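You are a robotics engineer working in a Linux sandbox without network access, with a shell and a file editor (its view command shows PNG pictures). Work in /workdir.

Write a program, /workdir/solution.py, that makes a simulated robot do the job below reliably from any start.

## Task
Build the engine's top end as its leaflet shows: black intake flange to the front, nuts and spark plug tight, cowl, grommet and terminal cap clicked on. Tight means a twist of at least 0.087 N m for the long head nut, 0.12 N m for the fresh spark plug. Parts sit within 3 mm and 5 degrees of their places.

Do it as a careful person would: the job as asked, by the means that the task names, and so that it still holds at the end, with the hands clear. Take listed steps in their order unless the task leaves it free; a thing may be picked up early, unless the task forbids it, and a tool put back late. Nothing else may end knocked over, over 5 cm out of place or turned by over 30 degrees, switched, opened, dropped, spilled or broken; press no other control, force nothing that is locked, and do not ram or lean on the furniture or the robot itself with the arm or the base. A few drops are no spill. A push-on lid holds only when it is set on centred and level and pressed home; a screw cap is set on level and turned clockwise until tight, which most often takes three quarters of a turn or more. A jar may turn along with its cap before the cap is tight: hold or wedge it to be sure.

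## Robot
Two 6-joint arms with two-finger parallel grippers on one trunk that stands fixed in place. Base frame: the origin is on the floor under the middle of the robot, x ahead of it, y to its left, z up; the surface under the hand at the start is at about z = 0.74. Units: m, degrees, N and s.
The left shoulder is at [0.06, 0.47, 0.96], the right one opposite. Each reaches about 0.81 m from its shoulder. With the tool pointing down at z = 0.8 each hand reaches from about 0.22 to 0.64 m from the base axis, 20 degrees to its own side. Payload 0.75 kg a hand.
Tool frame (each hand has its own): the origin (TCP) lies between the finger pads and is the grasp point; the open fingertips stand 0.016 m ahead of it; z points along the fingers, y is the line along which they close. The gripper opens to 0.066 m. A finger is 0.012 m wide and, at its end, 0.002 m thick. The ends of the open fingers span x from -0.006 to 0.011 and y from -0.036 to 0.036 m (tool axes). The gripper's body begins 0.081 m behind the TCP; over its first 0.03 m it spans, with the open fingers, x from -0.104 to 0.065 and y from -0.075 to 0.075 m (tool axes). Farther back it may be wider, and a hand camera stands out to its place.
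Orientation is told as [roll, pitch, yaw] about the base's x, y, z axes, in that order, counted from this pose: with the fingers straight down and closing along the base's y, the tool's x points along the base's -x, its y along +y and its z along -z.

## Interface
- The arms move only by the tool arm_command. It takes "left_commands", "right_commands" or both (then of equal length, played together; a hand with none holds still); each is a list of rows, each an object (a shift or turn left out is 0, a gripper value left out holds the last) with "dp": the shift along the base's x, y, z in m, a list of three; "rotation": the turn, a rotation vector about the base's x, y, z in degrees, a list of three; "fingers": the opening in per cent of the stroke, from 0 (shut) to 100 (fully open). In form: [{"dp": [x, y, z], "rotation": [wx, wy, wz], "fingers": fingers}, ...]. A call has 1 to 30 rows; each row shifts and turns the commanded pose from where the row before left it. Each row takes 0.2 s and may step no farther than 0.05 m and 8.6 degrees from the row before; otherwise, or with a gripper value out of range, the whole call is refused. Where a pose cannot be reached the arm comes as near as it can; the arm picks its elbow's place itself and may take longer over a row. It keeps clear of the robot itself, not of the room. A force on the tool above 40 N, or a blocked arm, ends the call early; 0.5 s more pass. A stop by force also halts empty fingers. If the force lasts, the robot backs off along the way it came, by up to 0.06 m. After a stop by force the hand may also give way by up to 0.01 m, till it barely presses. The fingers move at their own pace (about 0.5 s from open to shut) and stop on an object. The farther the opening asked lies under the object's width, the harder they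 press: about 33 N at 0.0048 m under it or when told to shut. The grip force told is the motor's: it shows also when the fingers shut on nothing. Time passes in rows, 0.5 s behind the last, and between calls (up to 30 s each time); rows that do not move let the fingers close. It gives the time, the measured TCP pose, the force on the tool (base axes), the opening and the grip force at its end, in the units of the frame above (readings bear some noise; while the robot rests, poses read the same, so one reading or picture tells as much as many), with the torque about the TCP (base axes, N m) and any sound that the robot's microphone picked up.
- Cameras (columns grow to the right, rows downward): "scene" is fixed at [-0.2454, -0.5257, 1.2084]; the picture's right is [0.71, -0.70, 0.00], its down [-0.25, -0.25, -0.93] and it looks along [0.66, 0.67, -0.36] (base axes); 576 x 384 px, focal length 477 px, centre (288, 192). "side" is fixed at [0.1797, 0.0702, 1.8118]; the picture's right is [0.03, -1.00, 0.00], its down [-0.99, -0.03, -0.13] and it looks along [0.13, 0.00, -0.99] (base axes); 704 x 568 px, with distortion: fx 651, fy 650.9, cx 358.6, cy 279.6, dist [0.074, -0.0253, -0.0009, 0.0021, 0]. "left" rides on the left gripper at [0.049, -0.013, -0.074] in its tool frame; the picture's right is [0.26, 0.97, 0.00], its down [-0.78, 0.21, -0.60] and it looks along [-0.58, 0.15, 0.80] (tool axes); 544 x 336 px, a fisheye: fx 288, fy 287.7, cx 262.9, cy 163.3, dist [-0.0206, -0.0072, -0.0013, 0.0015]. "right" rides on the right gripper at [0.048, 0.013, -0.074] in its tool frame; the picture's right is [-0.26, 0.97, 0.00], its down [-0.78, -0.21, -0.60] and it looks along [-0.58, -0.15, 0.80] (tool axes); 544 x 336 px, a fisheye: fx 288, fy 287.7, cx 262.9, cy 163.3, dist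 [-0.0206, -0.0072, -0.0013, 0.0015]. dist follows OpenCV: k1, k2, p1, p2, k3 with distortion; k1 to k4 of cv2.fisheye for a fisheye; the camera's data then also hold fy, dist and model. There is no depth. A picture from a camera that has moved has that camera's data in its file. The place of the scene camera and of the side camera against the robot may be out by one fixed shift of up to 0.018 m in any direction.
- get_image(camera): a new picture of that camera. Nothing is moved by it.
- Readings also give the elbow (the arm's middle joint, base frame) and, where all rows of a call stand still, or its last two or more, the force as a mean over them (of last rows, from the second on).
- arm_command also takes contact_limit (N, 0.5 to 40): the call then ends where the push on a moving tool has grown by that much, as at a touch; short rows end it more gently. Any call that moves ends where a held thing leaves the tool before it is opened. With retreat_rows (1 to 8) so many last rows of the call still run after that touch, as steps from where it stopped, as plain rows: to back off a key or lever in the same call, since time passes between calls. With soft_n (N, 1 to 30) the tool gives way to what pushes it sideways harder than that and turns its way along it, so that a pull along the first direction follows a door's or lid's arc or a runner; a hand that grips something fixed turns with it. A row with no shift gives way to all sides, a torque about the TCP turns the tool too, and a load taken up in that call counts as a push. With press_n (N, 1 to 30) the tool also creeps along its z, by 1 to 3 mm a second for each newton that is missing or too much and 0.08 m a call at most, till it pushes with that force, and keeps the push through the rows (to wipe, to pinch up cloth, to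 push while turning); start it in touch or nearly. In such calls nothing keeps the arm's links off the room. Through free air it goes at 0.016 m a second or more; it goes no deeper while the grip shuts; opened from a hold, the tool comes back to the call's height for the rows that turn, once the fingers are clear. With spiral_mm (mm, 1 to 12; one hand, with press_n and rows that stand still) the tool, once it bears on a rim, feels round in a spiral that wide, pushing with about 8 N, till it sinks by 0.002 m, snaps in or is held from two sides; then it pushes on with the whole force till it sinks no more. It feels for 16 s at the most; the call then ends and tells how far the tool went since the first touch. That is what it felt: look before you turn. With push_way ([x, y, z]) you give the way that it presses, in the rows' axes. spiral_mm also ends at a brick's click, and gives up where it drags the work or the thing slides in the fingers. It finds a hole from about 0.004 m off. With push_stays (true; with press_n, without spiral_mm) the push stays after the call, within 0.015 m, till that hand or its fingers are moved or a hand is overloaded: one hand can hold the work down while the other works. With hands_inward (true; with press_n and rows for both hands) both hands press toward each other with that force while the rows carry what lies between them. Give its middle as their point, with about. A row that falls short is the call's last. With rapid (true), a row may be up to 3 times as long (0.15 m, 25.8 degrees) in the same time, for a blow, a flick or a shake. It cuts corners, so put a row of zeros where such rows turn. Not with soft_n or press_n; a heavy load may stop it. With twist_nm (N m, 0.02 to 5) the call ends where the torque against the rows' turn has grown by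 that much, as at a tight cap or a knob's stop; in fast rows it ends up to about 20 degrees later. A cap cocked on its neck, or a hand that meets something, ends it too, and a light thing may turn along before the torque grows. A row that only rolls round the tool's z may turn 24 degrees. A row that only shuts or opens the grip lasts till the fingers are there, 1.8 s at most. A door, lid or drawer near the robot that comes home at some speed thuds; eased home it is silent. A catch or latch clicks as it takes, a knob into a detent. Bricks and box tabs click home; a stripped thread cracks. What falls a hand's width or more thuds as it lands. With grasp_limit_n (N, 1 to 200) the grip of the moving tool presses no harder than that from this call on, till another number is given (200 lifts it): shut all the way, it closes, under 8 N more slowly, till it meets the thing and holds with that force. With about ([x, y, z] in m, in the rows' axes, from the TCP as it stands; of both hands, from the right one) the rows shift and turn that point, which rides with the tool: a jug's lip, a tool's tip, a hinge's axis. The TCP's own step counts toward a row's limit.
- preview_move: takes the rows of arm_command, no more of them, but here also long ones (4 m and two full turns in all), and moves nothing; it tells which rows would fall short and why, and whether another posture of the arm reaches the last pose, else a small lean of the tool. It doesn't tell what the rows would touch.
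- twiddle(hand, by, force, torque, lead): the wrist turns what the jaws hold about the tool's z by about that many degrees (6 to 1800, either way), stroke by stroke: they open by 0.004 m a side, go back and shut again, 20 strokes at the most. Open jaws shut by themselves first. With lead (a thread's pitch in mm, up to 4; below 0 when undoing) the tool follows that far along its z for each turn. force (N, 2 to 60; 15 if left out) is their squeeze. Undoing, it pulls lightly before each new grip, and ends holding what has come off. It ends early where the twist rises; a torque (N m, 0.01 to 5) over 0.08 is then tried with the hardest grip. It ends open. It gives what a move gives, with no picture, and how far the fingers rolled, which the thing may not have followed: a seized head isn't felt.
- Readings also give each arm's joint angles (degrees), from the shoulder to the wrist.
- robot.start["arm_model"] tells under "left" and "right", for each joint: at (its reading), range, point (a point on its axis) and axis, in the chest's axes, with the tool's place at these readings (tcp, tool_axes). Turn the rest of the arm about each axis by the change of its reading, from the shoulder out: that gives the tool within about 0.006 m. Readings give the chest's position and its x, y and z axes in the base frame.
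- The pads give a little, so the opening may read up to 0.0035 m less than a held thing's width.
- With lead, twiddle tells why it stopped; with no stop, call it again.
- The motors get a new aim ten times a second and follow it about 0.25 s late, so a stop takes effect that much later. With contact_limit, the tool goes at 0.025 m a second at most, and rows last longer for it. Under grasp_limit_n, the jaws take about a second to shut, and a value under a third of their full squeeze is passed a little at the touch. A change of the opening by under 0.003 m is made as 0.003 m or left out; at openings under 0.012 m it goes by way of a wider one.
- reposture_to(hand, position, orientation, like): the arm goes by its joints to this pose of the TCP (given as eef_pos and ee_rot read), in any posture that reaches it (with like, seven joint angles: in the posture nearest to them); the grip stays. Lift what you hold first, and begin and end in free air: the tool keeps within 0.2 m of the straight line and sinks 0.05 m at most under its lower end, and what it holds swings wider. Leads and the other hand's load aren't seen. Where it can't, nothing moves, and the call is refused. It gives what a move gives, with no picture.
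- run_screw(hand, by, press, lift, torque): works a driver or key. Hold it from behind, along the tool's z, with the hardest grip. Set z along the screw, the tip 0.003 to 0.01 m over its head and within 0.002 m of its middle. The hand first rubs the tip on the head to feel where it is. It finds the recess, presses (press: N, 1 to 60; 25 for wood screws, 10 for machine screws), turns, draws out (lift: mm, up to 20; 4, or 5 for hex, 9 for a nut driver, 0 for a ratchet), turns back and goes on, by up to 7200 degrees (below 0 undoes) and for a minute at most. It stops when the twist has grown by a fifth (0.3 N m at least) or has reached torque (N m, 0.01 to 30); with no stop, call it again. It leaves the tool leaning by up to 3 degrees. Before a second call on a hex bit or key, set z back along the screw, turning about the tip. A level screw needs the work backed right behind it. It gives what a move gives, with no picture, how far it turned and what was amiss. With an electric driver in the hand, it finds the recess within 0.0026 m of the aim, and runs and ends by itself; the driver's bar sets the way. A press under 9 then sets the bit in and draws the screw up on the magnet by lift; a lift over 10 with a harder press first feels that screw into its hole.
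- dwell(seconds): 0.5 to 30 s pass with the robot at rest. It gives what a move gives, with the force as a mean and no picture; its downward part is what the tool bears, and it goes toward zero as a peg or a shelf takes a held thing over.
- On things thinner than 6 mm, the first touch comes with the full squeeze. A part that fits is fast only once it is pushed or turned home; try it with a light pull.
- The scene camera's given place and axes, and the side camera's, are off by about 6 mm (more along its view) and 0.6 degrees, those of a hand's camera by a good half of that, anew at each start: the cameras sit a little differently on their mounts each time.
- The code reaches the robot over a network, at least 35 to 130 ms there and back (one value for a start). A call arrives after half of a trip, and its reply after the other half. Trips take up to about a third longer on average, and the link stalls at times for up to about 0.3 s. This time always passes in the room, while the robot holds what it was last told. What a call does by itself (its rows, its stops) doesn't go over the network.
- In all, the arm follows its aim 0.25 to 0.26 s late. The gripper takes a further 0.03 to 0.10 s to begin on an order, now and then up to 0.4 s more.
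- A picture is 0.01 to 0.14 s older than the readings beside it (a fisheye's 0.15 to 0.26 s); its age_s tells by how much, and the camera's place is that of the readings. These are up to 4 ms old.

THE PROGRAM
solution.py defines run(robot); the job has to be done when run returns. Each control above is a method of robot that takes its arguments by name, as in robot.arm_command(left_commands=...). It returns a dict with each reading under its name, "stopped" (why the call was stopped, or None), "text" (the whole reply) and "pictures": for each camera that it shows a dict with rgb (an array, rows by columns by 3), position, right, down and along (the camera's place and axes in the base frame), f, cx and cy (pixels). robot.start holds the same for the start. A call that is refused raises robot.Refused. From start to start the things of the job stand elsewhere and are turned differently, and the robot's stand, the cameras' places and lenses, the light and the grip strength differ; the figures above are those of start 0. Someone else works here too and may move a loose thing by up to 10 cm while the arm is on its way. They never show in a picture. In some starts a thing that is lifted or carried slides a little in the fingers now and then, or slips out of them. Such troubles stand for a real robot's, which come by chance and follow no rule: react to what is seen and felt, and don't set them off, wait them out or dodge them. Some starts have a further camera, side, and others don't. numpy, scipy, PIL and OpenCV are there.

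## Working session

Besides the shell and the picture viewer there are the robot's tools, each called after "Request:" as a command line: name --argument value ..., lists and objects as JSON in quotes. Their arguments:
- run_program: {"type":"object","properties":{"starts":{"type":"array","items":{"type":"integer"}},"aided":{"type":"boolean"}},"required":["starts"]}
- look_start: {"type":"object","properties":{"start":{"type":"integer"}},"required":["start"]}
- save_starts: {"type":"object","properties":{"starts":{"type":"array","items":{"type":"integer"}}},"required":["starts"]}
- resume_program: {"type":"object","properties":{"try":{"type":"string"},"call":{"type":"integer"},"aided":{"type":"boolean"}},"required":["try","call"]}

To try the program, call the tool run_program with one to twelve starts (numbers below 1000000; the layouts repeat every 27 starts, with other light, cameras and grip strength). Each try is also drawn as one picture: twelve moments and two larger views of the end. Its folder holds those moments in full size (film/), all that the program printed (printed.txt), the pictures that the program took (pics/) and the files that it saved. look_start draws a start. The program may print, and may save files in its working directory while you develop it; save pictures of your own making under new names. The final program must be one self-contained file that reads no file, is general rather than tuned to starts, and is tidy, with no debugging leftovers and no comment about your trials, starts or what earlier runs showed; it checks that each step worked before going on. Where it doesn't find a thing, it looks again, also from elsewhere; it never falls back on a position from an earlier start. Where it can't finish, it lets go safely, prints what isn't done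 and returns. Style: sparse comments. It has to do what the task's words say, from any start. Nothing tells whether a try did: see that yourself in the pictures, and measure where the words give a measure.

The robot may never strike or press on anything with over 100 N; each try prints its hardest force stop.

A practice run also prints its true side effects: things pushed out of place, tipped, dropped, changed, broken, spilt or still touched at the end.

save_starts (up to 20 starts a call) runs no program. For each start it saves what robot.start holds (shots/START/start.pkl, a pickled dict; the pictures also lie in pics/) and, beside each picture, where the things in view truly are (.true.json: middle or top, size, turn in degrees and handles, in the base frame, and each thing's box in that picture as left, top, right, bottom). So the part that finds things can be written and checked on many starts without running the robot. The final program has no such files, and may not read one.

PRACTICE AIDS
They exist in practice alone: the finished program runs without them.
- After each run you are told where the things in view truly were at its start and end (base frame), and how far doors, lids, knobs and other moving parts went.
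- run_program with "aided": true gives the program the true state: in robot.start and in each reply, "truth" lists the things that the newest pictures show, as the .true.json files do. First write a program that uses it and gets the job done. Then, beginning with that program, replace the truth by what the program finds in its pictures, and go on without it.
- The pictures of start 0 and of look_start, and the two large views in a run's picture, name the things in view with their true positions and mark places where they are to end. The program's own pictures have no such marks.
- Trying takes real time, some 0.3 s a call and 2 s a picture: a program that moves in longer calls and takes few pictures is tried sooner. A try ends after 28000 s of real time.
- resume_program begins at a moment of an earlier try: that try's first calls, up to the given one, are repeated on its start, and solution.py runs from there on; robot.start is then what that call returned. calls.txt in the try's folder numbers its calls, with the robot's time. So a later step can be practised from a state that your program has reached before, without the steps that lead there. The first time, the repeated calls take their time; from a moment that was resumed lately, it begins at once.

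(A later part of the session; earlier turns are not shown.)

```bash
cd /workdir; python w/sm.py 58; grep -h PINCH runs/058_start{330,343,346}/log.txt | sed 's/array//' | cut -c1-150; cat /tmp/u4.txt | grep '|'; wc -l < /tmp/u4.txt
```

```text
324(0): 1 3<seems to have@413>+<no longer where@422>++<no longer where@488>+ 13 14+<no longer where@801>+
325(1): 1 3 13<slipped from fingers@551>+<upset fingers missed@660> 14
327(3): 1 3 12<part was dropped@357>+ 6<part was dropped@461><not on its@479>+ 11<part was dropped@573><not on its@591>+ 15+<part was dropped@719><not on its@737>++ 4<right arm has@985>+<right arm has@1021>+<right arm has@1059>++<right arm has@1147>FAIL 9<part was dropped@1184><not on its@1202>+
328(4): 1+ 3 9<part was dropped@404><not on its@422>+ 12<part was dropped@501><not on its@519>+ 6<seems to have@609>+<part was dropped@636><not on its@654>+ 11<part was dropped@739>++ 15<part was dropped@869><not on its@887>+FAIL 4<part was dropped@1012><not on its@1030>+h
330(6):F<no longer where@322>FF
334(10): 1 3+<no longer where@450>+ 13 14<slipped from fingers@747>+
336(12): 1<seems to have@211>+<no longer where@220>+ 3 4<part was dropped@405><not on its@423>+ 9<part was dropped@515><not on its@533>+ 12<part was dropped@611><not on its@629>++ 6<part was dropped@776><not on its@794>++ 11<part was dropped@933><not on its@951>+ 15<part was dropped@1032><not on its@1050>+<not on its@1140>+<no longer where@1151>+FAIL
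338(14): 1<no longer where@290>+ 3+ 13<fingers missed@620>+<upset fingers missed@720> 14
342(18): 1+ 3 15<part was dropped@397><not on its@415>+<not on its@586>+<not on its@762>+FAIL 4<part was dropped@890><not on its@908>+<does not show@953>+<does not show@1003>+<does not show@1058>FAIL 9<part was dropped@1099><not on its@1116>+ 12<part was dropped@1192><not on its@1210>+<slipped from fingers@1274>++ 6<part was dropped@1420>+
343(19):
344(20): 1 3 11<part was dropped@360><not on its@378>+ 15<part was dropped@461><not on its@479>+FAIL 4<seems to have@588>+<part was dropped@618><not on its@636>+<not on its@703>+ 9<part was dropped@786><not on its@804>++ 12<part was dropped@930><not on its@948>++ 6<slipped from fingers@1080>++<part was dropped@1177><not on its@1195>+<fingers missed@1267>FAIL
346(22): 0<part was dropped@218>+<part was dropped@265>+<part was dropped@318>++<no longer where@744>
[279|57] PINCH 9.4 0 9.4 0 F [-4.  3.  5.] [-0.1 -0.2  0.1  0.7  0.6 -0. ] [ 9.  32.7] -> gap 0.0 25.2 [(([-21., 195.,   1.]), -180.0, 0)]
[309|62] PINCH 54 12 0.8 8 F [-2.  2. 16.] [ 0.1  0.1 -0.2  0.3 -0.9 -0. ] [52.8 30.8] -> gap 53.1 0.0 [(([-17., 167.,   1.]), 170.0, 0)]
[367|73] PINCH 54 0 1.6 0 F [-5.  4.  4.] [ 0.  -0.2 -0.1  0.8  0.3  0.1] [53.4  6.4] -> gap 51.5 0.0 [(([-18., 167.,   1.]), 170.0, 0)]
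[409|78] PINCH 9.4 0 3 0 F [-4.  5.  6.] [-0.  -0.2  0.1  0.9  0.5  1.1] [5.4 0.1] -> gap 5.4 0.2 [(([-16., 165.,   1.]), 169.0, 0)]
[442|83] PINCH 54 0 3 8 F [-3.  3. 16.] [ 0.1 -0.  -0.1  1.1  0.5 -0.1] [53.4 12.7] -> gap 49.6 0.0 [(([-17., 165.,   1.]), 169.0, 0)]
[472|88] PINCH 9.4 0 1.6 8 F [-1. -0. 16.] [ 0.1 -0.2  0.2  1.1  0.1 -0.3] [ 9.3 18.3] -> gap 7.4 0.1 [(([-14., 164.,   1.]), 170.0, 0)]
[506|93] PINCH 9.4 12 3 0 F [-4.  2.  4.] [-0.1 -0.1 -0.3 -0.4 -0.9  0.2] [ 8.6 12.5] -> gap 5.4 0.0 [(([-13., 165.,   1.]), 170.0, 0)]
[538|98] PINCH 54 26 3 8 F [ 2. -3. 19.] [-0.2 -0.4  0.   0.9  0.1  0.2] [53.4 11.6] -> gap 49.6 0.0 [(([-13., 167.,   1.]), 170.0, 0)]
[570|103] PINCH 54 0 54 0 F [-5.  4.  5.] [-0.2 -0.   0.3  1.2 -0.1 -0.2] [52.8 33.2] -> gap 0.0 26.1 [(([-10., 146.,   1.]), 166.0, 0)]
[258|53] PINCH 54 0 3 8 F [-4.  5. 17.] [ 0.1  0.   0.1  1.1 -0.1 -0.4] [53.2 10.7] -> gap 49.4 0.0 [(([-48., 133.,   1.]), -17.0, 0)]
[301|58] PINCH 9.4 0 1.6 8 F [ 0. -1. 16.] [ 0.1 -0.4  0.1  1.9  0.3  0.5] [8.  1.5] -> gap 7.6 0.0 [(([-46., 131.,   1.]), -18.0, 0)]
[333|63] PINCH 9.4 12 3 0 F [-6.  4.  6.] [ 0.2 -0.1 -0.4  0.2 -1.  -0.3] [ 8.7 11.3] -> gap 5.3 0.0 [(([-46., 130.,   1.]), -18.0, 0)]
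[362|68] PINCH 9.4 0 9.4 0 F [-5.  4.  3.] [-0.   0.1 -0.   0.7  0.6 -0.1] [ 9.1 28.3] -> gap 0.0 22.7 [(([-54., 126.,   1.]), -38.0, 0)]
[392|73] PINCH 54 12 0.8 8 F [-1.  2. 17.] [-0.  -0.1  0.2  0.7  0.2 -0.4] [54.  2.] -> gap 54.0 2.4 [(([-56., 124.,  12.]), -38.0, 0)]
[421|78] PINCH 9.4 6 1.2 0 F [-4.  4.  4.] [-0.1  0.   0.1  0.1  0.2 -0.8] [9.1 4.6] -> gap 7.2 0.1 [(([-55., 124.,   1.]), -38.0, 0)]
[454|83] PINCH 54 0 1.6 0 F [-6.  5.  6.] [-0.  -0.1  0.1  1.1 -0.  -0.4] [53.6  3.9] -> gap 53.6 3.8 [(([-55., 124.,  12.]), -38.0, 0)]
[482|88] PINCH 9.4 0 3 0 F [-4.  5.  5.] [ 0.  -0.   0.1  0.5  0.5 -0. ] [ 9.1 17. ] -> gap 6.1 0.1 [(([-55., 123.,   1.]), -38.0, 0)]
[517|93] PINCH 54 26 3 8 F [-6.  5. 19.] [-0.1  0.1  0.5  1.4 -0.1  0.1] [53.2 10.5] -> gap 49.4 0.0 [(([-55., 122.,   1.]), -37.0, 0)]
[554|98] PINCH 54 0 54 0 F [-5.  4.  4.] [-0.1 -0.1  0.1  0.7  0.7 -0.2] [52.8 27.8] -> gap 0.0 15.5 [(([-55., 122.,   1.]), -38.0, 0)]
[520|93] PINCH 9.4 6 1.2 0 F [-5.  2.  3.] [-0.  -0.1  0.2  1.   0.5 -0.4] [9.2 0.1] -> gap 9.2 0.1 [(([-14., 211.,   1.]), -75.0, 0)]
[563|98] PINCH 54 0 1.6 0 F [-5.  3.  5.] [-0.1 -0.1  0.2  1.   0.4  0.4] [53.6  4.9] -> gap 52.0 0.0 [(([-14., 211.,   1.]), -75.0, 0)]
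[591|103] PINCH 9.4 0 3 0 F [-5.  3.  3.] [-0.1 -0.1  0.2  0.9  0.1 -0.4] [ 9.3 14.4] -> gap 6.8 0.0 [(([-14., 209.,   1.]), -75.0, 0)]
[635|108] PINCH 54 0 3 8 F [-0.  2. 17.] [ 0.1 -0.1  0.   1.1  1.3 -0. ] [53.4 11.4] -> gap 49.5 0.1 [(([-14., 209.,   1.]), -75.0, 0)]
[671|113] PINCH 9.4 0 1.6 8 F [-1.  2. 17.] [ 0.  -0.1  0.1  0.7  0.4 -0.7] [ 9.2 16.4] -> gap 7.7 0.0 [(([-15., 207.,   1.]), -76.0, 0)]
[700|118] PINCH 9.4 12 3 0 F [-6.  4.  5.] [-0.3  0.1  0.5  0.6  0.6 -0.3] [ 8.6 11.8] -> gap 7.3 0.0 [(([-15., 207.,   1.]), -76.0, 0)]
[731|123] PINCH 9.4 0 9.4 0 F [-5.  4.  4.] [-0.  -0.  -0.1  0.7  0.7 -0.8] [ 8.9 30.9] -> gap 0.0 23.8 [(([  3., 209.,   1.]), -78.0, 0)]
[789|134] PINCH 54 26 3 8 F [-3.  4. 18.] [-0.1 -0.   0.1  1.3  0.1  0.3] [53.4 11.7] -> gap 49.4 0.1 [(([  3., 209.,   1.]), -77.0, 0)]
[822|139] PINCH 54 0 54 0 F [-4.  3.  4.] [-0.  -0.1  0.1  1.   0.3 -0. ] [52.9 31.4] -> gap 0.0 23.6 [(([  5., 208.,   1.]), -77.0, 0)]
110 19 49s  | washer [-152. -235.    7.] [-0. -0.  3.] lean 29/0
114 19 44s  | washer [-152. -190.    7.] [-1. -0.  3.] lean 19/0
119 19 207s  | spark plug [ -25. -150.   27.] [ 2.  0. -3.] lean 0/0
121 18 49s  | washer [-155. -203.   16.] [-0. 44. -0.] lean 4/0 | washer [-153. -259.    7.] [-1.  1.  3.] lean 16/0
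125 19 55s  | washer [-156. -190.    7.] [-1. -1.  3.] lean 31/0
127 19 49s  | washer [-159. -191.    7.] [ 0. -0.  3.] lean 30/0
128 19 69s  | washer [-154. -234.    7.] [-1. -1.  5.] lean 30/0
129 19 47s  | spark plug [ -25. -150.   27.] [ 1. -0. -4.] lean 1/0
27
```

```bash
cd /workdir; ls; ls w | head -100; wc -l w/src/*; cat w/build.sh
```

```text
pics
runs
shots
solution.py
start0
w
__pycache__
a.png
a1.py
a2.py
a3.py
a4.py
a5.py
a6.py
a7.py
a8.py
b.png
b50.py
b51.py
b52.py
b56.py
b57.py
b58.py
base0.py
base1.py
base2.py
build.sh
cal.pkl
cal2.pkl
cal3.pkl
dev.py
devhook.py
e1.py
e2.py
e3.py
e4.py
e5.py
e6.py
e7.py
e8.py
ed.py
eng.pkl
f1.py
f2.py
fit0.py
full.py
g1.py
g2.py
g3.py
g4.py
g5.py
g6.py
h1.py
h2.py
h3.py
h4.py
h5.py
h6.py
h7.py
h8.py
i1.py
i2.py
i3.py
i4.py
i5.py
i6.py
i7.py
k1.py
k2.py
kin.py
l2.py
l3.py
lab.py
lg.sh
lint.py
lr.sh
lw.py
m.png
m1.png
m2.png
mask.pkl
mont.py
p1.py
p2.py
p3.py
pl.py
pz.py
q1.py
q2.py
q3.py
q4.py
q5.py
q6.py
q7.py
q8.py
q9.py
r1.py
r10.py
r2.py
r3.py
r4.py
r5.py
r6.py
r7.py
r8.py
r9.py
   137 w/src/a_geom.py
   134 w/src/b_solid.py
   256 w/src/c_parts.py
   200 w/src/d_vision.py
   267 w/src/e_arm.py
   150 w/src/f_room.py
   218 w/src/g_find.py
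   123 w/src/h_start.py
   188 w/src/j_bench.py
   119 w/src/k_plan.py
   331 w/src/m_hands.py
   162 w/src/n_run.py
  2285 total
#!/bin/bash
# build.sh [exp file]: dev build; without an argument the final program
cd /workdir; cat w/src/[a-y]_*.py > solution.py
if [ -n "$1" ]; then cat w/devhook.py "$@" >> solution.py; fi
python -c "import ast;ast.parse(open('solution.py').read())"
```

```bash
cd /workdir; cat w/src/m_hands.py w/src/n_run.py
```

```text
# ---------------------------------------------------------------- handling

def between_pads(shape, grip, gap):
    """Whether a shape that sat like this in the hand would touch the pads."""
    x, y, z = (carry(grip, shape.edges[:, :3]) - TIP).T
    return ((np.abs(y) > gap / 2 - 1.5) & (z < 0.5) & (x > 0.36 * z - 5.5) & (x < 5.5 - 0.2 * z)).any()


def swivels(part):
    """A held part's pose in the hand, and the poses that it may have turned to."""
    pivot = shift(*TIP - [0, 0, 3])
    tilts = pivot @ turn('y', sorted(range(-48, 49, 6), key=abs)) @ inverse(pivot)
    return np.concatenate([tilts @ part.local @ turn('z', yaw) for yaw in ((0, 30) if part.kind.period == 60 else (0,))])


def register(views, anchors, blockers, fingers=None):
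    """Finds the hands of these views against the anchors. Barrel and head have some play on the studs while these show."""
    free = {view.hand: (view.hand.local, spread(0.25, 0.8)) for view in views}
    kinds = [getattr(body, 'kind', None) for body in anchors]
    if NUT not in kinds and len(views) > 1:
        free.update({body: (body.local, spread([0.01, 0.01, 0.3], [0.3, 0.3, 0.01])) for body, kind in zip(anchors, kinds) if kind in (BARREL, HEAD)})
    pairs = [(view, body) for view in views for body in anchors] + [(view, fingers) for view in views[1:] if fingers]
    refine(pairs, free, blockers, (7, 5, 4, 3, 2, 1.5))
    return pairs, free


def measure(arm, watcher, anchors):
    """Finds the hand against the anchors, and the held part in the hand."""
    part, before, own = arm.held, arm.held.local, arm.look()
    views = [own] + ([watcher.look()] if watcher else [])
    part.parent, fingers = own.hand, Frame(np.eye(4), hand_shape(own.gap), own.hand)
    known, free = register(views, anchors, [fingers, part], fingers)
    give = 0.3 if part.kind is WASHER else 1.5
    pairs, loose, reach = [(view, part) for view in views], spread([2, 5, 2], [give, 0.7, give]), 3 + part.kind.radius / 3
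    search(part, views, anchors + [fingers], swivels(part), box_grid(reach / 14, reach, 0.8, reach), loose)
    free[part] = part.local, loose
    support = refine(known + pairs, free, [fingers], (1.5, 1.5, 1.5))[0]
    shot(views, [part, fingers] + anchors, part)
    log('measure', ' '.join('%.2f/%d' % support[k] for k in pairs), 'anchors', ' '.join('%.2f' % share({k: v for k, v in support.items() if k[0] is w and k[1] is not part} or {0: (0, 0)}) for w in views), 'hand', offset(own.hand.local, free[own.hand][0]).round(1), 'grip', offset(part.local, before).round(1), 'at', part.pose[:3, 3].round(1), 'lean %.1f gap %.1f' % (lean(part.pose), own.gap), 'F', arm.reading('force').round(), error_of(part))
    part.parent = arm
    for view in views:
        view.arm.trust(view)
    if share({pair: support[pair] for pair in pairs}) < 0.3:
        part.local = before
        raise Trouble(f'the {part.kind.name} does not show in the fingers')


def lift(arm, height):
    arm.steer(shift(z=height) @ arm.hand)


def release(arm):
    part = arm.held
    arm.relax()
    part.local, part.parent, arm.held = part.pose, None, None
    arm.fingers(arm.gap + 9)
    lift(arm, max(carry(part.pose, part.shape.corners)[:, 2].max() - carry(arm.hand, TIP)[2], 0) + 16)


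def come_down(arm, T, away):
    """Lowers the open fingers to T. Where they land on something, they try again a step further away."""
    for k in range(4):
        miss = arm.land(T, 5 + 3 * norm(away))
        if miss[2] > 3.6:
            T = shift(*away) @ T
        if norm(miss[:2]) < 1.3 and -2 < miss[2] < 1.2 + 1.2 * min(k, 2) or miss[2] > 10:
            break
    return miss[2] < 3.6


def touch_down(arm, T):
    """Rests the fingertips on the surface at T."""
    depth = 1.8
    for _ in range(5):
        miss = arm.land(shift(z=-depth) @ T, 3.5 + depth)
        if miss[2] < 0.9:
            depth += 0.8
        elif norm(miss[:2]) < 1.2:
            break


def pick(bench, arm, part, way, twin, views):
    kind, relief = part.kind, bench.relief()
    grasp, width, pinch = kind.tools[way], kind.widths[way], kind.pinched[way]
    T = part.pose @ twin @ grasp
    rise = max(relief.reach_depth(arm, arm.calibration.joints(T), 6), carry(part.pose, part.shape.corners)[:, 2].max() - carry(T, TIP)[2]) + 12
    travel(arm, arm.reach(shift(z=rise) @ T), relief)
    view, around = arm.look(), neighbours(bench.bodies(), part.middle)
    fit(part, views + [view], around, spread(2, 1.5))
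    part.settle()
    support, count = refine([(view, part)], {}, around, (1.5,))[0][view, part]
    log('last look %.2f/%d' % (support, count), offset(view.hand.local, arm.hand).round(1), error_of(part))
    if support < 0.6 * part.sure and count > 15 and not part.doubted:
        shot([view], [part], part)
        part.doubted = True
        raise Trouble(f'the {kind.name} seems to have moved')
    arm.trust(view)
    part.local = part.local @ twin
    T = part.pose @ grasp
    if kind.lies:
        T = shift(z=np.clip(0.5 - carry(T, finger_skin(round(width) + 8, 4))[:, 2].min(), 0, 2.5)) @ T
    arm.fingers(width + (5.5 if pinch else 8))
    arm.steer(shift(z=11) @ T)
    bench.tried.append(T)
    if pinch:
        touch_down(arm, T)
        arm.fingers(width - (3 if kind is WASHER else 1.6), 200)  # a limit would stall the fingers on the surface
    elif come_down(arm, T, 1.7 * part.pose[:2, 2] * np.sign(part.pose[2, 2]) * (kind is WASHER)):
        arm.fingers(width - 4 if kind is GROMMET else 0, kind.squeeze)
    log('gap %.1f for' % arm.gap, width, 'force', arm.reading('grip_force'), 'miss', arm.miss(T).round(1))
    if not width - 5 < arm.gap < width + 2 + 0.1 * width * (kind.period == 60) or arm.reading('grip_force') < 1.5:
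        arm.fingers(width + 8)
        lift(arm, rise)
        raise Trouble(f'the fingers missed the {kind.name}')
    on_engine = part.foot > DECK - 10
    part.local = inverse(arm.hand) @ part.pose
    part.local[1, 3] = inverse(grasp)[1, 3]
    part.parent, part.doubted, arm.held, arm.held_gap = arm, False, part, arm.gap
    lift(arm, bench.relief().depth(part.pose[None, :3, 3], 30) + 12 if on_engine else rise + 8)


def set_down(bench, arm, goal, look=True):
    part, relief = arm.held, bench.relief()

    def lowest():
        T = goal @ inverse(part.local)
        fingers = carry(T, finger_skin(round(arm.gap) + 3, 4))
        return shift(z=max(relief.depth(fingers, 0), relief.arm_depth(arm, arm.joints(T)) - 2)) @ T
    travel(arm, arm.reach(shift(z=22) @ lowest()), relief)
    if look and part.kind is not WASHER:
        measure(arm, None, neighbours(bench.bodies(), goal[:3, 3], 110))
    arm.land(shift(z=-1) @ lowest(), 6)
    log('set down', offset(part.pose, goal).round(1), 'F', arm.reading('force').round())
    release(arm)
    part.local = shift(*(part.middle - carry(goal, [0, 0, part.kind.height / 2]))[:2]) @ goal


def watch(bench, arm, poses):
    """Puts the other arm where its camera has a good view of the held part as this arm brings it to these poses."""
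    part, watcher, relief = arm.held, bench.rig.other(arm), bench.relief()
    target = carry(poses[0], [0, 0, min(part.kind.height / 2, 8)])
    views, grid = camera_poses(watcher, target, [170, 200, 240], np.arange(10, 61, 10),
                               heading(target - watcher.base[:3, 3]) + np.arange(-60, 61, 15), [-40, 0, 40])
    Q, hand = watcher.calibration.joints(views), poses[0] @ inverse(part.local)
    ok = np.flatnonzero(joint_margin(Q) > 4)
    for pose in poses:
        ok = ok[apart(watcher, Q[ok], arm, arm.calibration.joints(pose @ inverse(part.local))) > 15] if len(ok) else ok
    ok = ok[relief.reach_depth(watcher, Q[ok], 10) == 0] if len(ok) else ok
    if not len(ok):
        return None
    own = unit(target - carry(hand, arm.mount[:3, 3]))
    blockers = [Frame(hand, hand_shape(arm.gap))] + bench.stack()
    points = carry(poses[0], part.shape.edges[::len(part.shape.edges) // 60 + 1, :3])
    cost = {}
    for i in ok:
        if tuple(grid[i, :3]) not in cost:
            eye = carry(views[i], watcher.mount[:3, 3])
            cost[tuple(grid[i, :3])] = (100 * np.any([hidden(body, points, eye) for body in blockers], 0).mean()
                                        + 40 * (unit(target - eye) @ own) ** 2 + 0.15 * grid[i, 0] + 0.4 * abs(grid[i, 1] - 28))
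    for i in sorted(ok, key=lambda i: cost[tuple(grid[i, :3])] + 0.1 * abs(grid[i, 3]))[:12:2]:
        if route(watcher, Q[i], relief)[1] < 3:
            log('watch', grid[i].round(), round(cost[tuple(grid[i, :3])]))
            travel(watcher, Q[i], relief)
            return watcher
    return None


def swing(arm, pose, tool, start, end):
    """Joint readings that carry the tool clockwise round a part's axis, from one angle to another."""
    angles = np.linspace(start, end, int(abs(end - start) / 7.6) + 2)[1:]
    return [q for q in arm.joints(pose @ turn('z', -angles) @ tool) if joint_margin(q) > -4]


def has_entered(part, seat, top):
    depth, aside, slant = top - part.foot, norm((part.pose - seat.pose)[:2, 3]), lean(part.pose)
    if part.kind is WASHER:
        return depth > 0.6 + 0.5 * aside + 0.06 * slant and aside < 2 and slant < 20
    spare = depth - min(top - seat.z - seat.drop - 2.3, 2)
    return spare > 0 and aside < min(1.8 + 0.4 * spare, 2.8 if part.kind.radius < 15 else 5) and slant < 7


def lower(bench, arm, seat, goal):
    """Brings the held part over its seat and threads it down to where it can be let go. Gives the arm that watched."""
    part, stack, end = arm.held, bench.stack(), seat.z + seat.drop

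    def at(z, aside=(0, 0)):
        yaw = heading((part.pose if part.kind.period in (0, 60) else goal)[:, 0])
        return shift(*goal[:2, 3] + aside, z) @ turn('z', yaw)

    def descend(z):
        for stop in np.linspace(part.foot, z, max(int((part.foot - z + 28) / 30), 0) + 1)[1:]:
            arm.steer(at(stop) @ inverse(part.local))
            measure(arm, watcher, stack)
            if part.foot > stop + 8:
                raise Trouble(f'the {part.kind.name} sticks on its way down')

    grip = part.local
    travel(arm, arm.reach(shift(z=seat.clear + 16 - goal[2, 3]) @ goal @ inverse(grip)), bench.relief())
    watcher = watch(bench, arm, [at(seat.gates[0][0] + 8), at(seat.clear + 16), goal] + [goal @ turn('z', -60)] * bool(seat.lead))
    measure(arm, watcher, stack)
    for top, bottom in seat.gates:
        descend(top + 9)
        for k in range(8):
            if lean(inverse(grip) @ part.local) > 22:
                raise Trouble(f'the {part.kind.name} has turned in the fingers')
            aside = 0.35 * np.sqrt(k) * np.array([np.cos(2.4 * k), np.sin(2.4 * k)])
            T, height = at(bottom, aside) @ inverse(part.local), top + 3.5 - bottom
            log('hover', k)
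            if top == seat.gates[0][0]:
                arm.land(T, height, 0.6)
            else:
                arm.step(shift(z=height) @ T)
                arm.step(T)
            if seat.lead:
                arm.follow(swing(arm, at(bottom + 1), inverse(part.local), 0, 60))
            elif part.kind.squeeze > 20:
                arm.feel(T)
            measure(arm, watcher, stack)
            if has_entered(part, seat, top):
                break
            lift(arm, top + 6 - part.foot)
            if seat.lead and part.foot < top:  # the thread holds it
                break
        else:
            raise Trouble(f'the {part.kind.name} does not go on')
    if not seat.lead:
        descend(end)
    return watcher


def find_on_seat(seat, views, stack):
    """Finds the seat's part on or just over its seat. Gives the share of its edges that the best two views show."""
    part, loose = seat.part, spread([1.5, 1.5, 5], 1)
    register(views, [body for body in stack if body is not part], [part])
    level = seat.pose @ turn('z', heading(part.pose[:, 0]))
    guesses = [level, part.pose]
    if seat.lead:
        guesses += list(level @ turn('z', np.array([15, 30, 45])))
    if part.kind is WASHER:
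        guesses += [level @ turn('z', way) @ turn('y', angle) @ turn('z', -way) for angle in (18, 33) for way in range(0, 360, 45)]
        stack, loose = stack + [Frame(seat.pose, Shape(rod(4.4, -0.5, 12)))], spread([2, 2, 5], 0.4)  # its hole tells nothing
    search(part, views, stack, guesses, box_grid(0.4, 1.2, 1.2, seat.drop / 2 + 1.5) + [0, 0, seat.drop / 2 + 1], loose)
    support = refine([(view, part) for view in views], {}, stack, (1.5,))[0]
    return share(dict(sorted(support.items(), key=lambda item: share(dict([item])))[-2:]))


def best_tool(bench, part, place, tools, widths, costs, stroke=False):
    """The arm, the turn about a place and the tool that suit best for working on a mounted part."""
    relief, options = bench.relief([part]), []
    for arm in bench.rig.arms:
        cost = effort(arm, place @ EVERY_15[:, None] @ tools, widths, 30, relief, relief) + costs
        cost = over_a_stroke(cost) if stroke else cost
        options.append((cost.min(), arm, *np.unravel_index(cost.argmin(), cost.shape)))
    cost, arm, i, way = min(options, key=lambda option: option[0])
    log('best tool', arm.side, round(cost), 'yaw', 15 * i, 'tilt %.0f' % lean(tools[way] @ DOWN))
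    if np.isinf(cost):
        raise Trouble(f'no arm can work on the {part.kind.name}')
    return arm, EVERY_15[i], way


def approach(bench, arm, T):
    """Brings the empty hand over T and finds it there against the engine."""
    bench.park(bench.rig.other(arm))
    arm.fingers(WIDE)
    relief = bench.relief()
    travel(arm, arm.reach(shift(z=relief.reach_depth(arm, arm.calibration.joints(T), 6) + 14) @ T), relief)
    view = arm.look()
    before = view.hand.local
    bench.learn(view)
    log('approach', offset(view.hand.local, before).round(1))


def tighten(bench, seat):
    """Runs a nut or plug down in strokes of a sixth of a turn. Once it is tight, the fingers ride up on its corners."""
    part, kind = seat.part, seat.kind
    flats = kind.widths[0]
    ways = kind.widths == flats
    z, tools = min(part.foot, seat.z + seat.drop), kind.tools[ways]
    arm, yaw, way = best_tool(bench, part, seat.pose, tools, kind.widths[ways] + 2, kind.costs[ways], stroke=True)
    tool, opening = tools[way], flats + 9.5

    def place():
        return shift(z=z - seat.z) @ seat.pose @ yaw
    begin = (heading(yaw[:, 0]) - heading(part.pose[:, 0])) % 60
    approach(bench, arm, place() @ turn('z', -begin) @ tool)
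    arm.fingers(opening)
    arm.steer(place() @ turn('z', -begin) @ tool)
    arm.follow([0] + swing(arm, place(), tool, begin, 60) + [opening] + swing(arm, place(), tool, 60, 0), grasp_limit_n=12)
    narrowest, stalls, gaps = flats - 0.3, 0, [0]
    for stroke in range(int(6 * seat.drop / seat.lead) + 30):
        if norm(arm.miss(place() @ tool)) > 1.2:
            arm.step(place() @ tool)
        pause = 53 if stroke % 2 else 23
        arm.follow([0] + swing(arm, place(), tool, 0, pause), grasp_limit_n=FIRM[kind] if stalls else 12)
        gaps.append(arm.gap)
        arm.follow(swing(arm, place(), tool, pause, 60) + [opening] + swing(arm, place(), tool, 60, 0))
        stalls = stalls + 1 if max(gaps[-2:]) > narrowest + 0.055 * flats else 0
        narrowest, z = min(narrowest, gaps[-1]), max(z - seat.lead / 6, seat.z)
        if stalls == 5 or gaps[-1] < flats - 3:
            break
    log('strokes', len(gaps), ' '.join('%.1f' % g for g in gaps))
    lift(arm, kind.height + 10)
    part.local = place()
    return stalls == 5


def press_home(bench, seat, limit):
    """Presses on the top of a part with both fingertips."""
    part, gap = seat.part, PRESS_GAP[seat.kind]
    corner, tilts = TIP + [4.7, 0, 0], np.arange(12, 61, 6)
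    tools = tool_pose((0, 0, part.kind.height), 0, tilts) @ shift(*-corner)
    place = shift(*part.pose[:3, 3])
    arm, yaw, way = best_tool(bench, part, place, tools, np.full(len(tools), gap - 7), 0.5 * tilts)
    T = place @ yaw @ tools[way]
    approach(bench, arm, T)
    arm.fingers(gap)
    arm.steer(shift(z=11) @ T)
    arm.land(shift(z=-1) @ T, 6, 0.6)
    for _ in range(16):
        force, miss = arm.reading('force'), carry(arm.hand, corner) - carry(T, corner)
        log('press', miss.round(1), force.round(), bench.rig.clicks)
        if force[2] > (20 if bench.rig.clicks > seat.clicks else limit) or miss[2] < -9 or not arm.shove(corner, np.r_[0.4 * force[:2], -3.5]):
            break
    arm.relax()
    lift(arm, 30)


FIRM = {NUT: 26, PLUG: 20}
PRESS_GAP = {COWL: 30.7, GROMMET: 27.5, CAP: 3.0}


# ---------------------------------------------------------------- the job

class Job:
    TRIES = 14

    def __init__(self, robot):
        self.rig = Rig(robot)
        self.bench, self.seats = Bench(self.rig), seats()

    def get_ready(self):
        for arm in self.rig.arms:
            arm.move(arm.parked)
        for arm in self.rig.arms:
            if not (any(fit_fingers(arm) for _ in range(3)) and find_engine(arm, self.bench.engine) and calibrate(arm, self.bench.engine)):
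                raise Trouble(f'the {arm.side} camera could not find the engine')
            self.bench.park(arm)
        self.bench.survey(Bench.WHOLE)

    def deliver(self, seat):
        """Takes a part one leg of its way: to a place for a new grip, or to its seat."""
        bench, kind = self.bench, seat.kind
        planners = [Planner(bench, part, seat) for part in bench.find(kind)]
        if not planners:
            raise Missing(f'the {kind.name} cannot be found')
        planner = min(planners, key=lambda p: min(p.at_rest(arm).min() for arm in self.rig.arms) - 100 * p.part.staged)
        part, looked = planner.part, {}
        cost, arm, way, twin, stage = planner.first_leg()
        while arm not in looked:
            looked[arm] = bench.examine(arm, part)
            cost, arm, way, twin, stage = planner.first_leg()
        if cost > 2000:
            raise Trouble(f'no arm can take the {kind.name}')
        bench.park(self.rig.other(arm))
        pick(bench, arm, part, way, twin, looked[arm])
        grip = inverse(part.local)[None], kind.widths[[way]]
        if stage is not None:
            set_down(bench, arm, stage[planner.at_stage(arm, stage, *grip).argmin()])
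            part.staged = True
            return
        poses, cost = planner.at_seat(arm, *grip)
        watcher = lower(bench, arm, seat, poses[cost.argmin()])
        release(arm)
        seat.part, part.mounted = part, True
        arm.fingers(WIDE)
        self.check(seat, [arm.look()] + ([watcher.look()] if watcher else []))

    def close_looks(self, seat):
        """A picture of the seat from each arm."""
        views, relief = [], self.bench.relief()
        for arm in self.rig.arms:
            self.bench.park(self.rig.other(arm))
            arm.fingers(WIDE)
            views.append(self.bench.vantage(arm, seat.pose[:3, 3] + [0, 0, 5], 130 + seat.kind.radius, 35, 0, relief))
        return [view for view in views if view]

    def check(self, seat, views=(), enough=0.36):
        """Gives the height of the seat's part over it. Where it is not on its seat, it counts as loose again or as lost."""
        part, kind, stack = seat.part, seat.kind, self.bench.stack()
        support = find_on_seat(seat, views, stack) if views else 0
        if support < 0.5 or not seat.is_met():
            log('doubt %.2f' % support, (part.pose - seat.pose)[:3, 3].round(1), round(lean(part.pose)))
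            views = list(views) + self.close_looks(seat)
            support = find_on_seat(seat, views, stack)
        shot(views, stack, part)
        miss = (part.pose - seat.pose)[:3, 3]
        log('check', kind.name, '%.2f' % support, miss.round(1), 'lean %.1f yaw %.0f' % (lean(part.pose), heading(part.pose[:, 0])), error_of(part))
        seen = support > enough
        if not (seen and seat.is_met()):
            seat.part, part.mounted = None, False
            if not seen:
                self.bench.forget(part, dropped=True)
            raise Trouble(f'the {kind.name} is not on its seat')
        aside = miss[:2] * (kind not in (WASHER, NUT))
        part.local = shift(*aside, miss[2] * (miss[2] > 2.2 and kind.height > 3)) @ seat.pose @ turn('z', heading(part.pose[:, 0]))
        return miss[2]

    def secure(self, seat):
        """Tightens the seat's part or clicks it on, where it needs that. True once it holds."""
        if seat.lead:
            tight = tighten(self.bench, seat)
            return self.check(seat) < 2.2 and tight
        if seat.kind in PRESS_GAP:
            for limit in 27, 34:
                press_home(self.bench, seat, limit)
                if self.rig.clicks > seat.clicks:
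                    break
            self.check(seat)
            if self.rig.clicks == seat.clicks:
                seat.part.mounted, seat.part = False, None
                return False
        return True

    def free_hands(self, seat):
        """After trouble: sets down what is still held, or writes it off as lost."""
        for arm in self.rig.arms:
            part = arm.held
            if part and not arm.slipped:
                if norm(part.pose[:2, 3]) < 50:
                    lift(arm, max(seat.clear + 14 - part.foot, 5))
                planner, grip = Planner(self.bench, part, seat), (inverse(part.local)[None], np.array([arm.gap]))
                poses = np.concatenate(list(planner.stages()) or [part.pose[None]])
                cost = planner.at_stage(arm, poses, *grip)[:, 0] + 0.02 * norm(poses[:, :2, 3] - part.pose[:2, 3])
                set_down(self.bench, arm, poses[cost.argmin()], look=False)
            elif part:
                part.local, part.parent, arm.held, arm.slipped = part.pose, None, None, False
                arm.fingers(arm.held_gap + 8)
                lift(arm, 30)
                if norm(part.pose[:2, 3]) < 60:
                    part.local = shift(z=seat.drop) @ seat.pose @ turn('z', heading(part.pose[:, 0]))
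                    seat.part, part.mounted = part, True
                    self.check(seat, enough=0.47)
                else:
                    self.bench.forget(part, dropped=True)
            elif depth := self.bench.relief().reach_depth(arm, arm.q, 2):
                arm.fingers(arm.gap + 4)
                lift(arm, min(depth, 60) + 10)

    def mount(self, seat):
        below = [s.part for s in self.seats if s.done and s.kind is CENTRED_ON.get(seat.kind)]
        if below:
            seat.pose[:2, 3] = below[0].pose[:2, 3]
        for _ in range(self.TRIES):
            try:
                self.free_hands(seat)
                if seat.part is None:
                    seat.clicks = self.rig.clicks
                    self.deliver(seat)
                if seat.part and self.secure(seat):
                    seat.done, self.bench.tried = True, []
                    return
            except Missing:
                raise
            except Trouble as trouble:
                log('TROUBLE', trouble)
                print(f'Trying again: {trouble}.')
        raise Trouble(f'the {seat.kind.name} could not be fitted')

    def stand_clear(self):
        seat = next((seat for seat in self.seats if not seat.done), self.seats[-1])
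        for step in [lambda: self.free_hands(seat)] * 2 + [lambda arm=arm: self.bench.park(arm) for arm in self.rig.arms]:
            try:
                step()
            except Trouble as trouble:
                print(f'While standing clear: {trouble}.')


CENTRED_ON = {PLUG: HEAD, COWL: HEAD, GROMMET: COWL, CAP: PLUG}


def run(robot):
    job = Job(robot)
    try:
        job.get_ready()
        for seat in job.seats:
            job.mount(seat)
    except Trouble as trouble:
        print(f'Stopped: {trouble}.')
    job.stand_clear()
    left = [seat.kind.name for seat in job.seats if not seat.done]
    print('Not done: ' + ', '.join(left) + '.' if left else 'The top end is built.')
```

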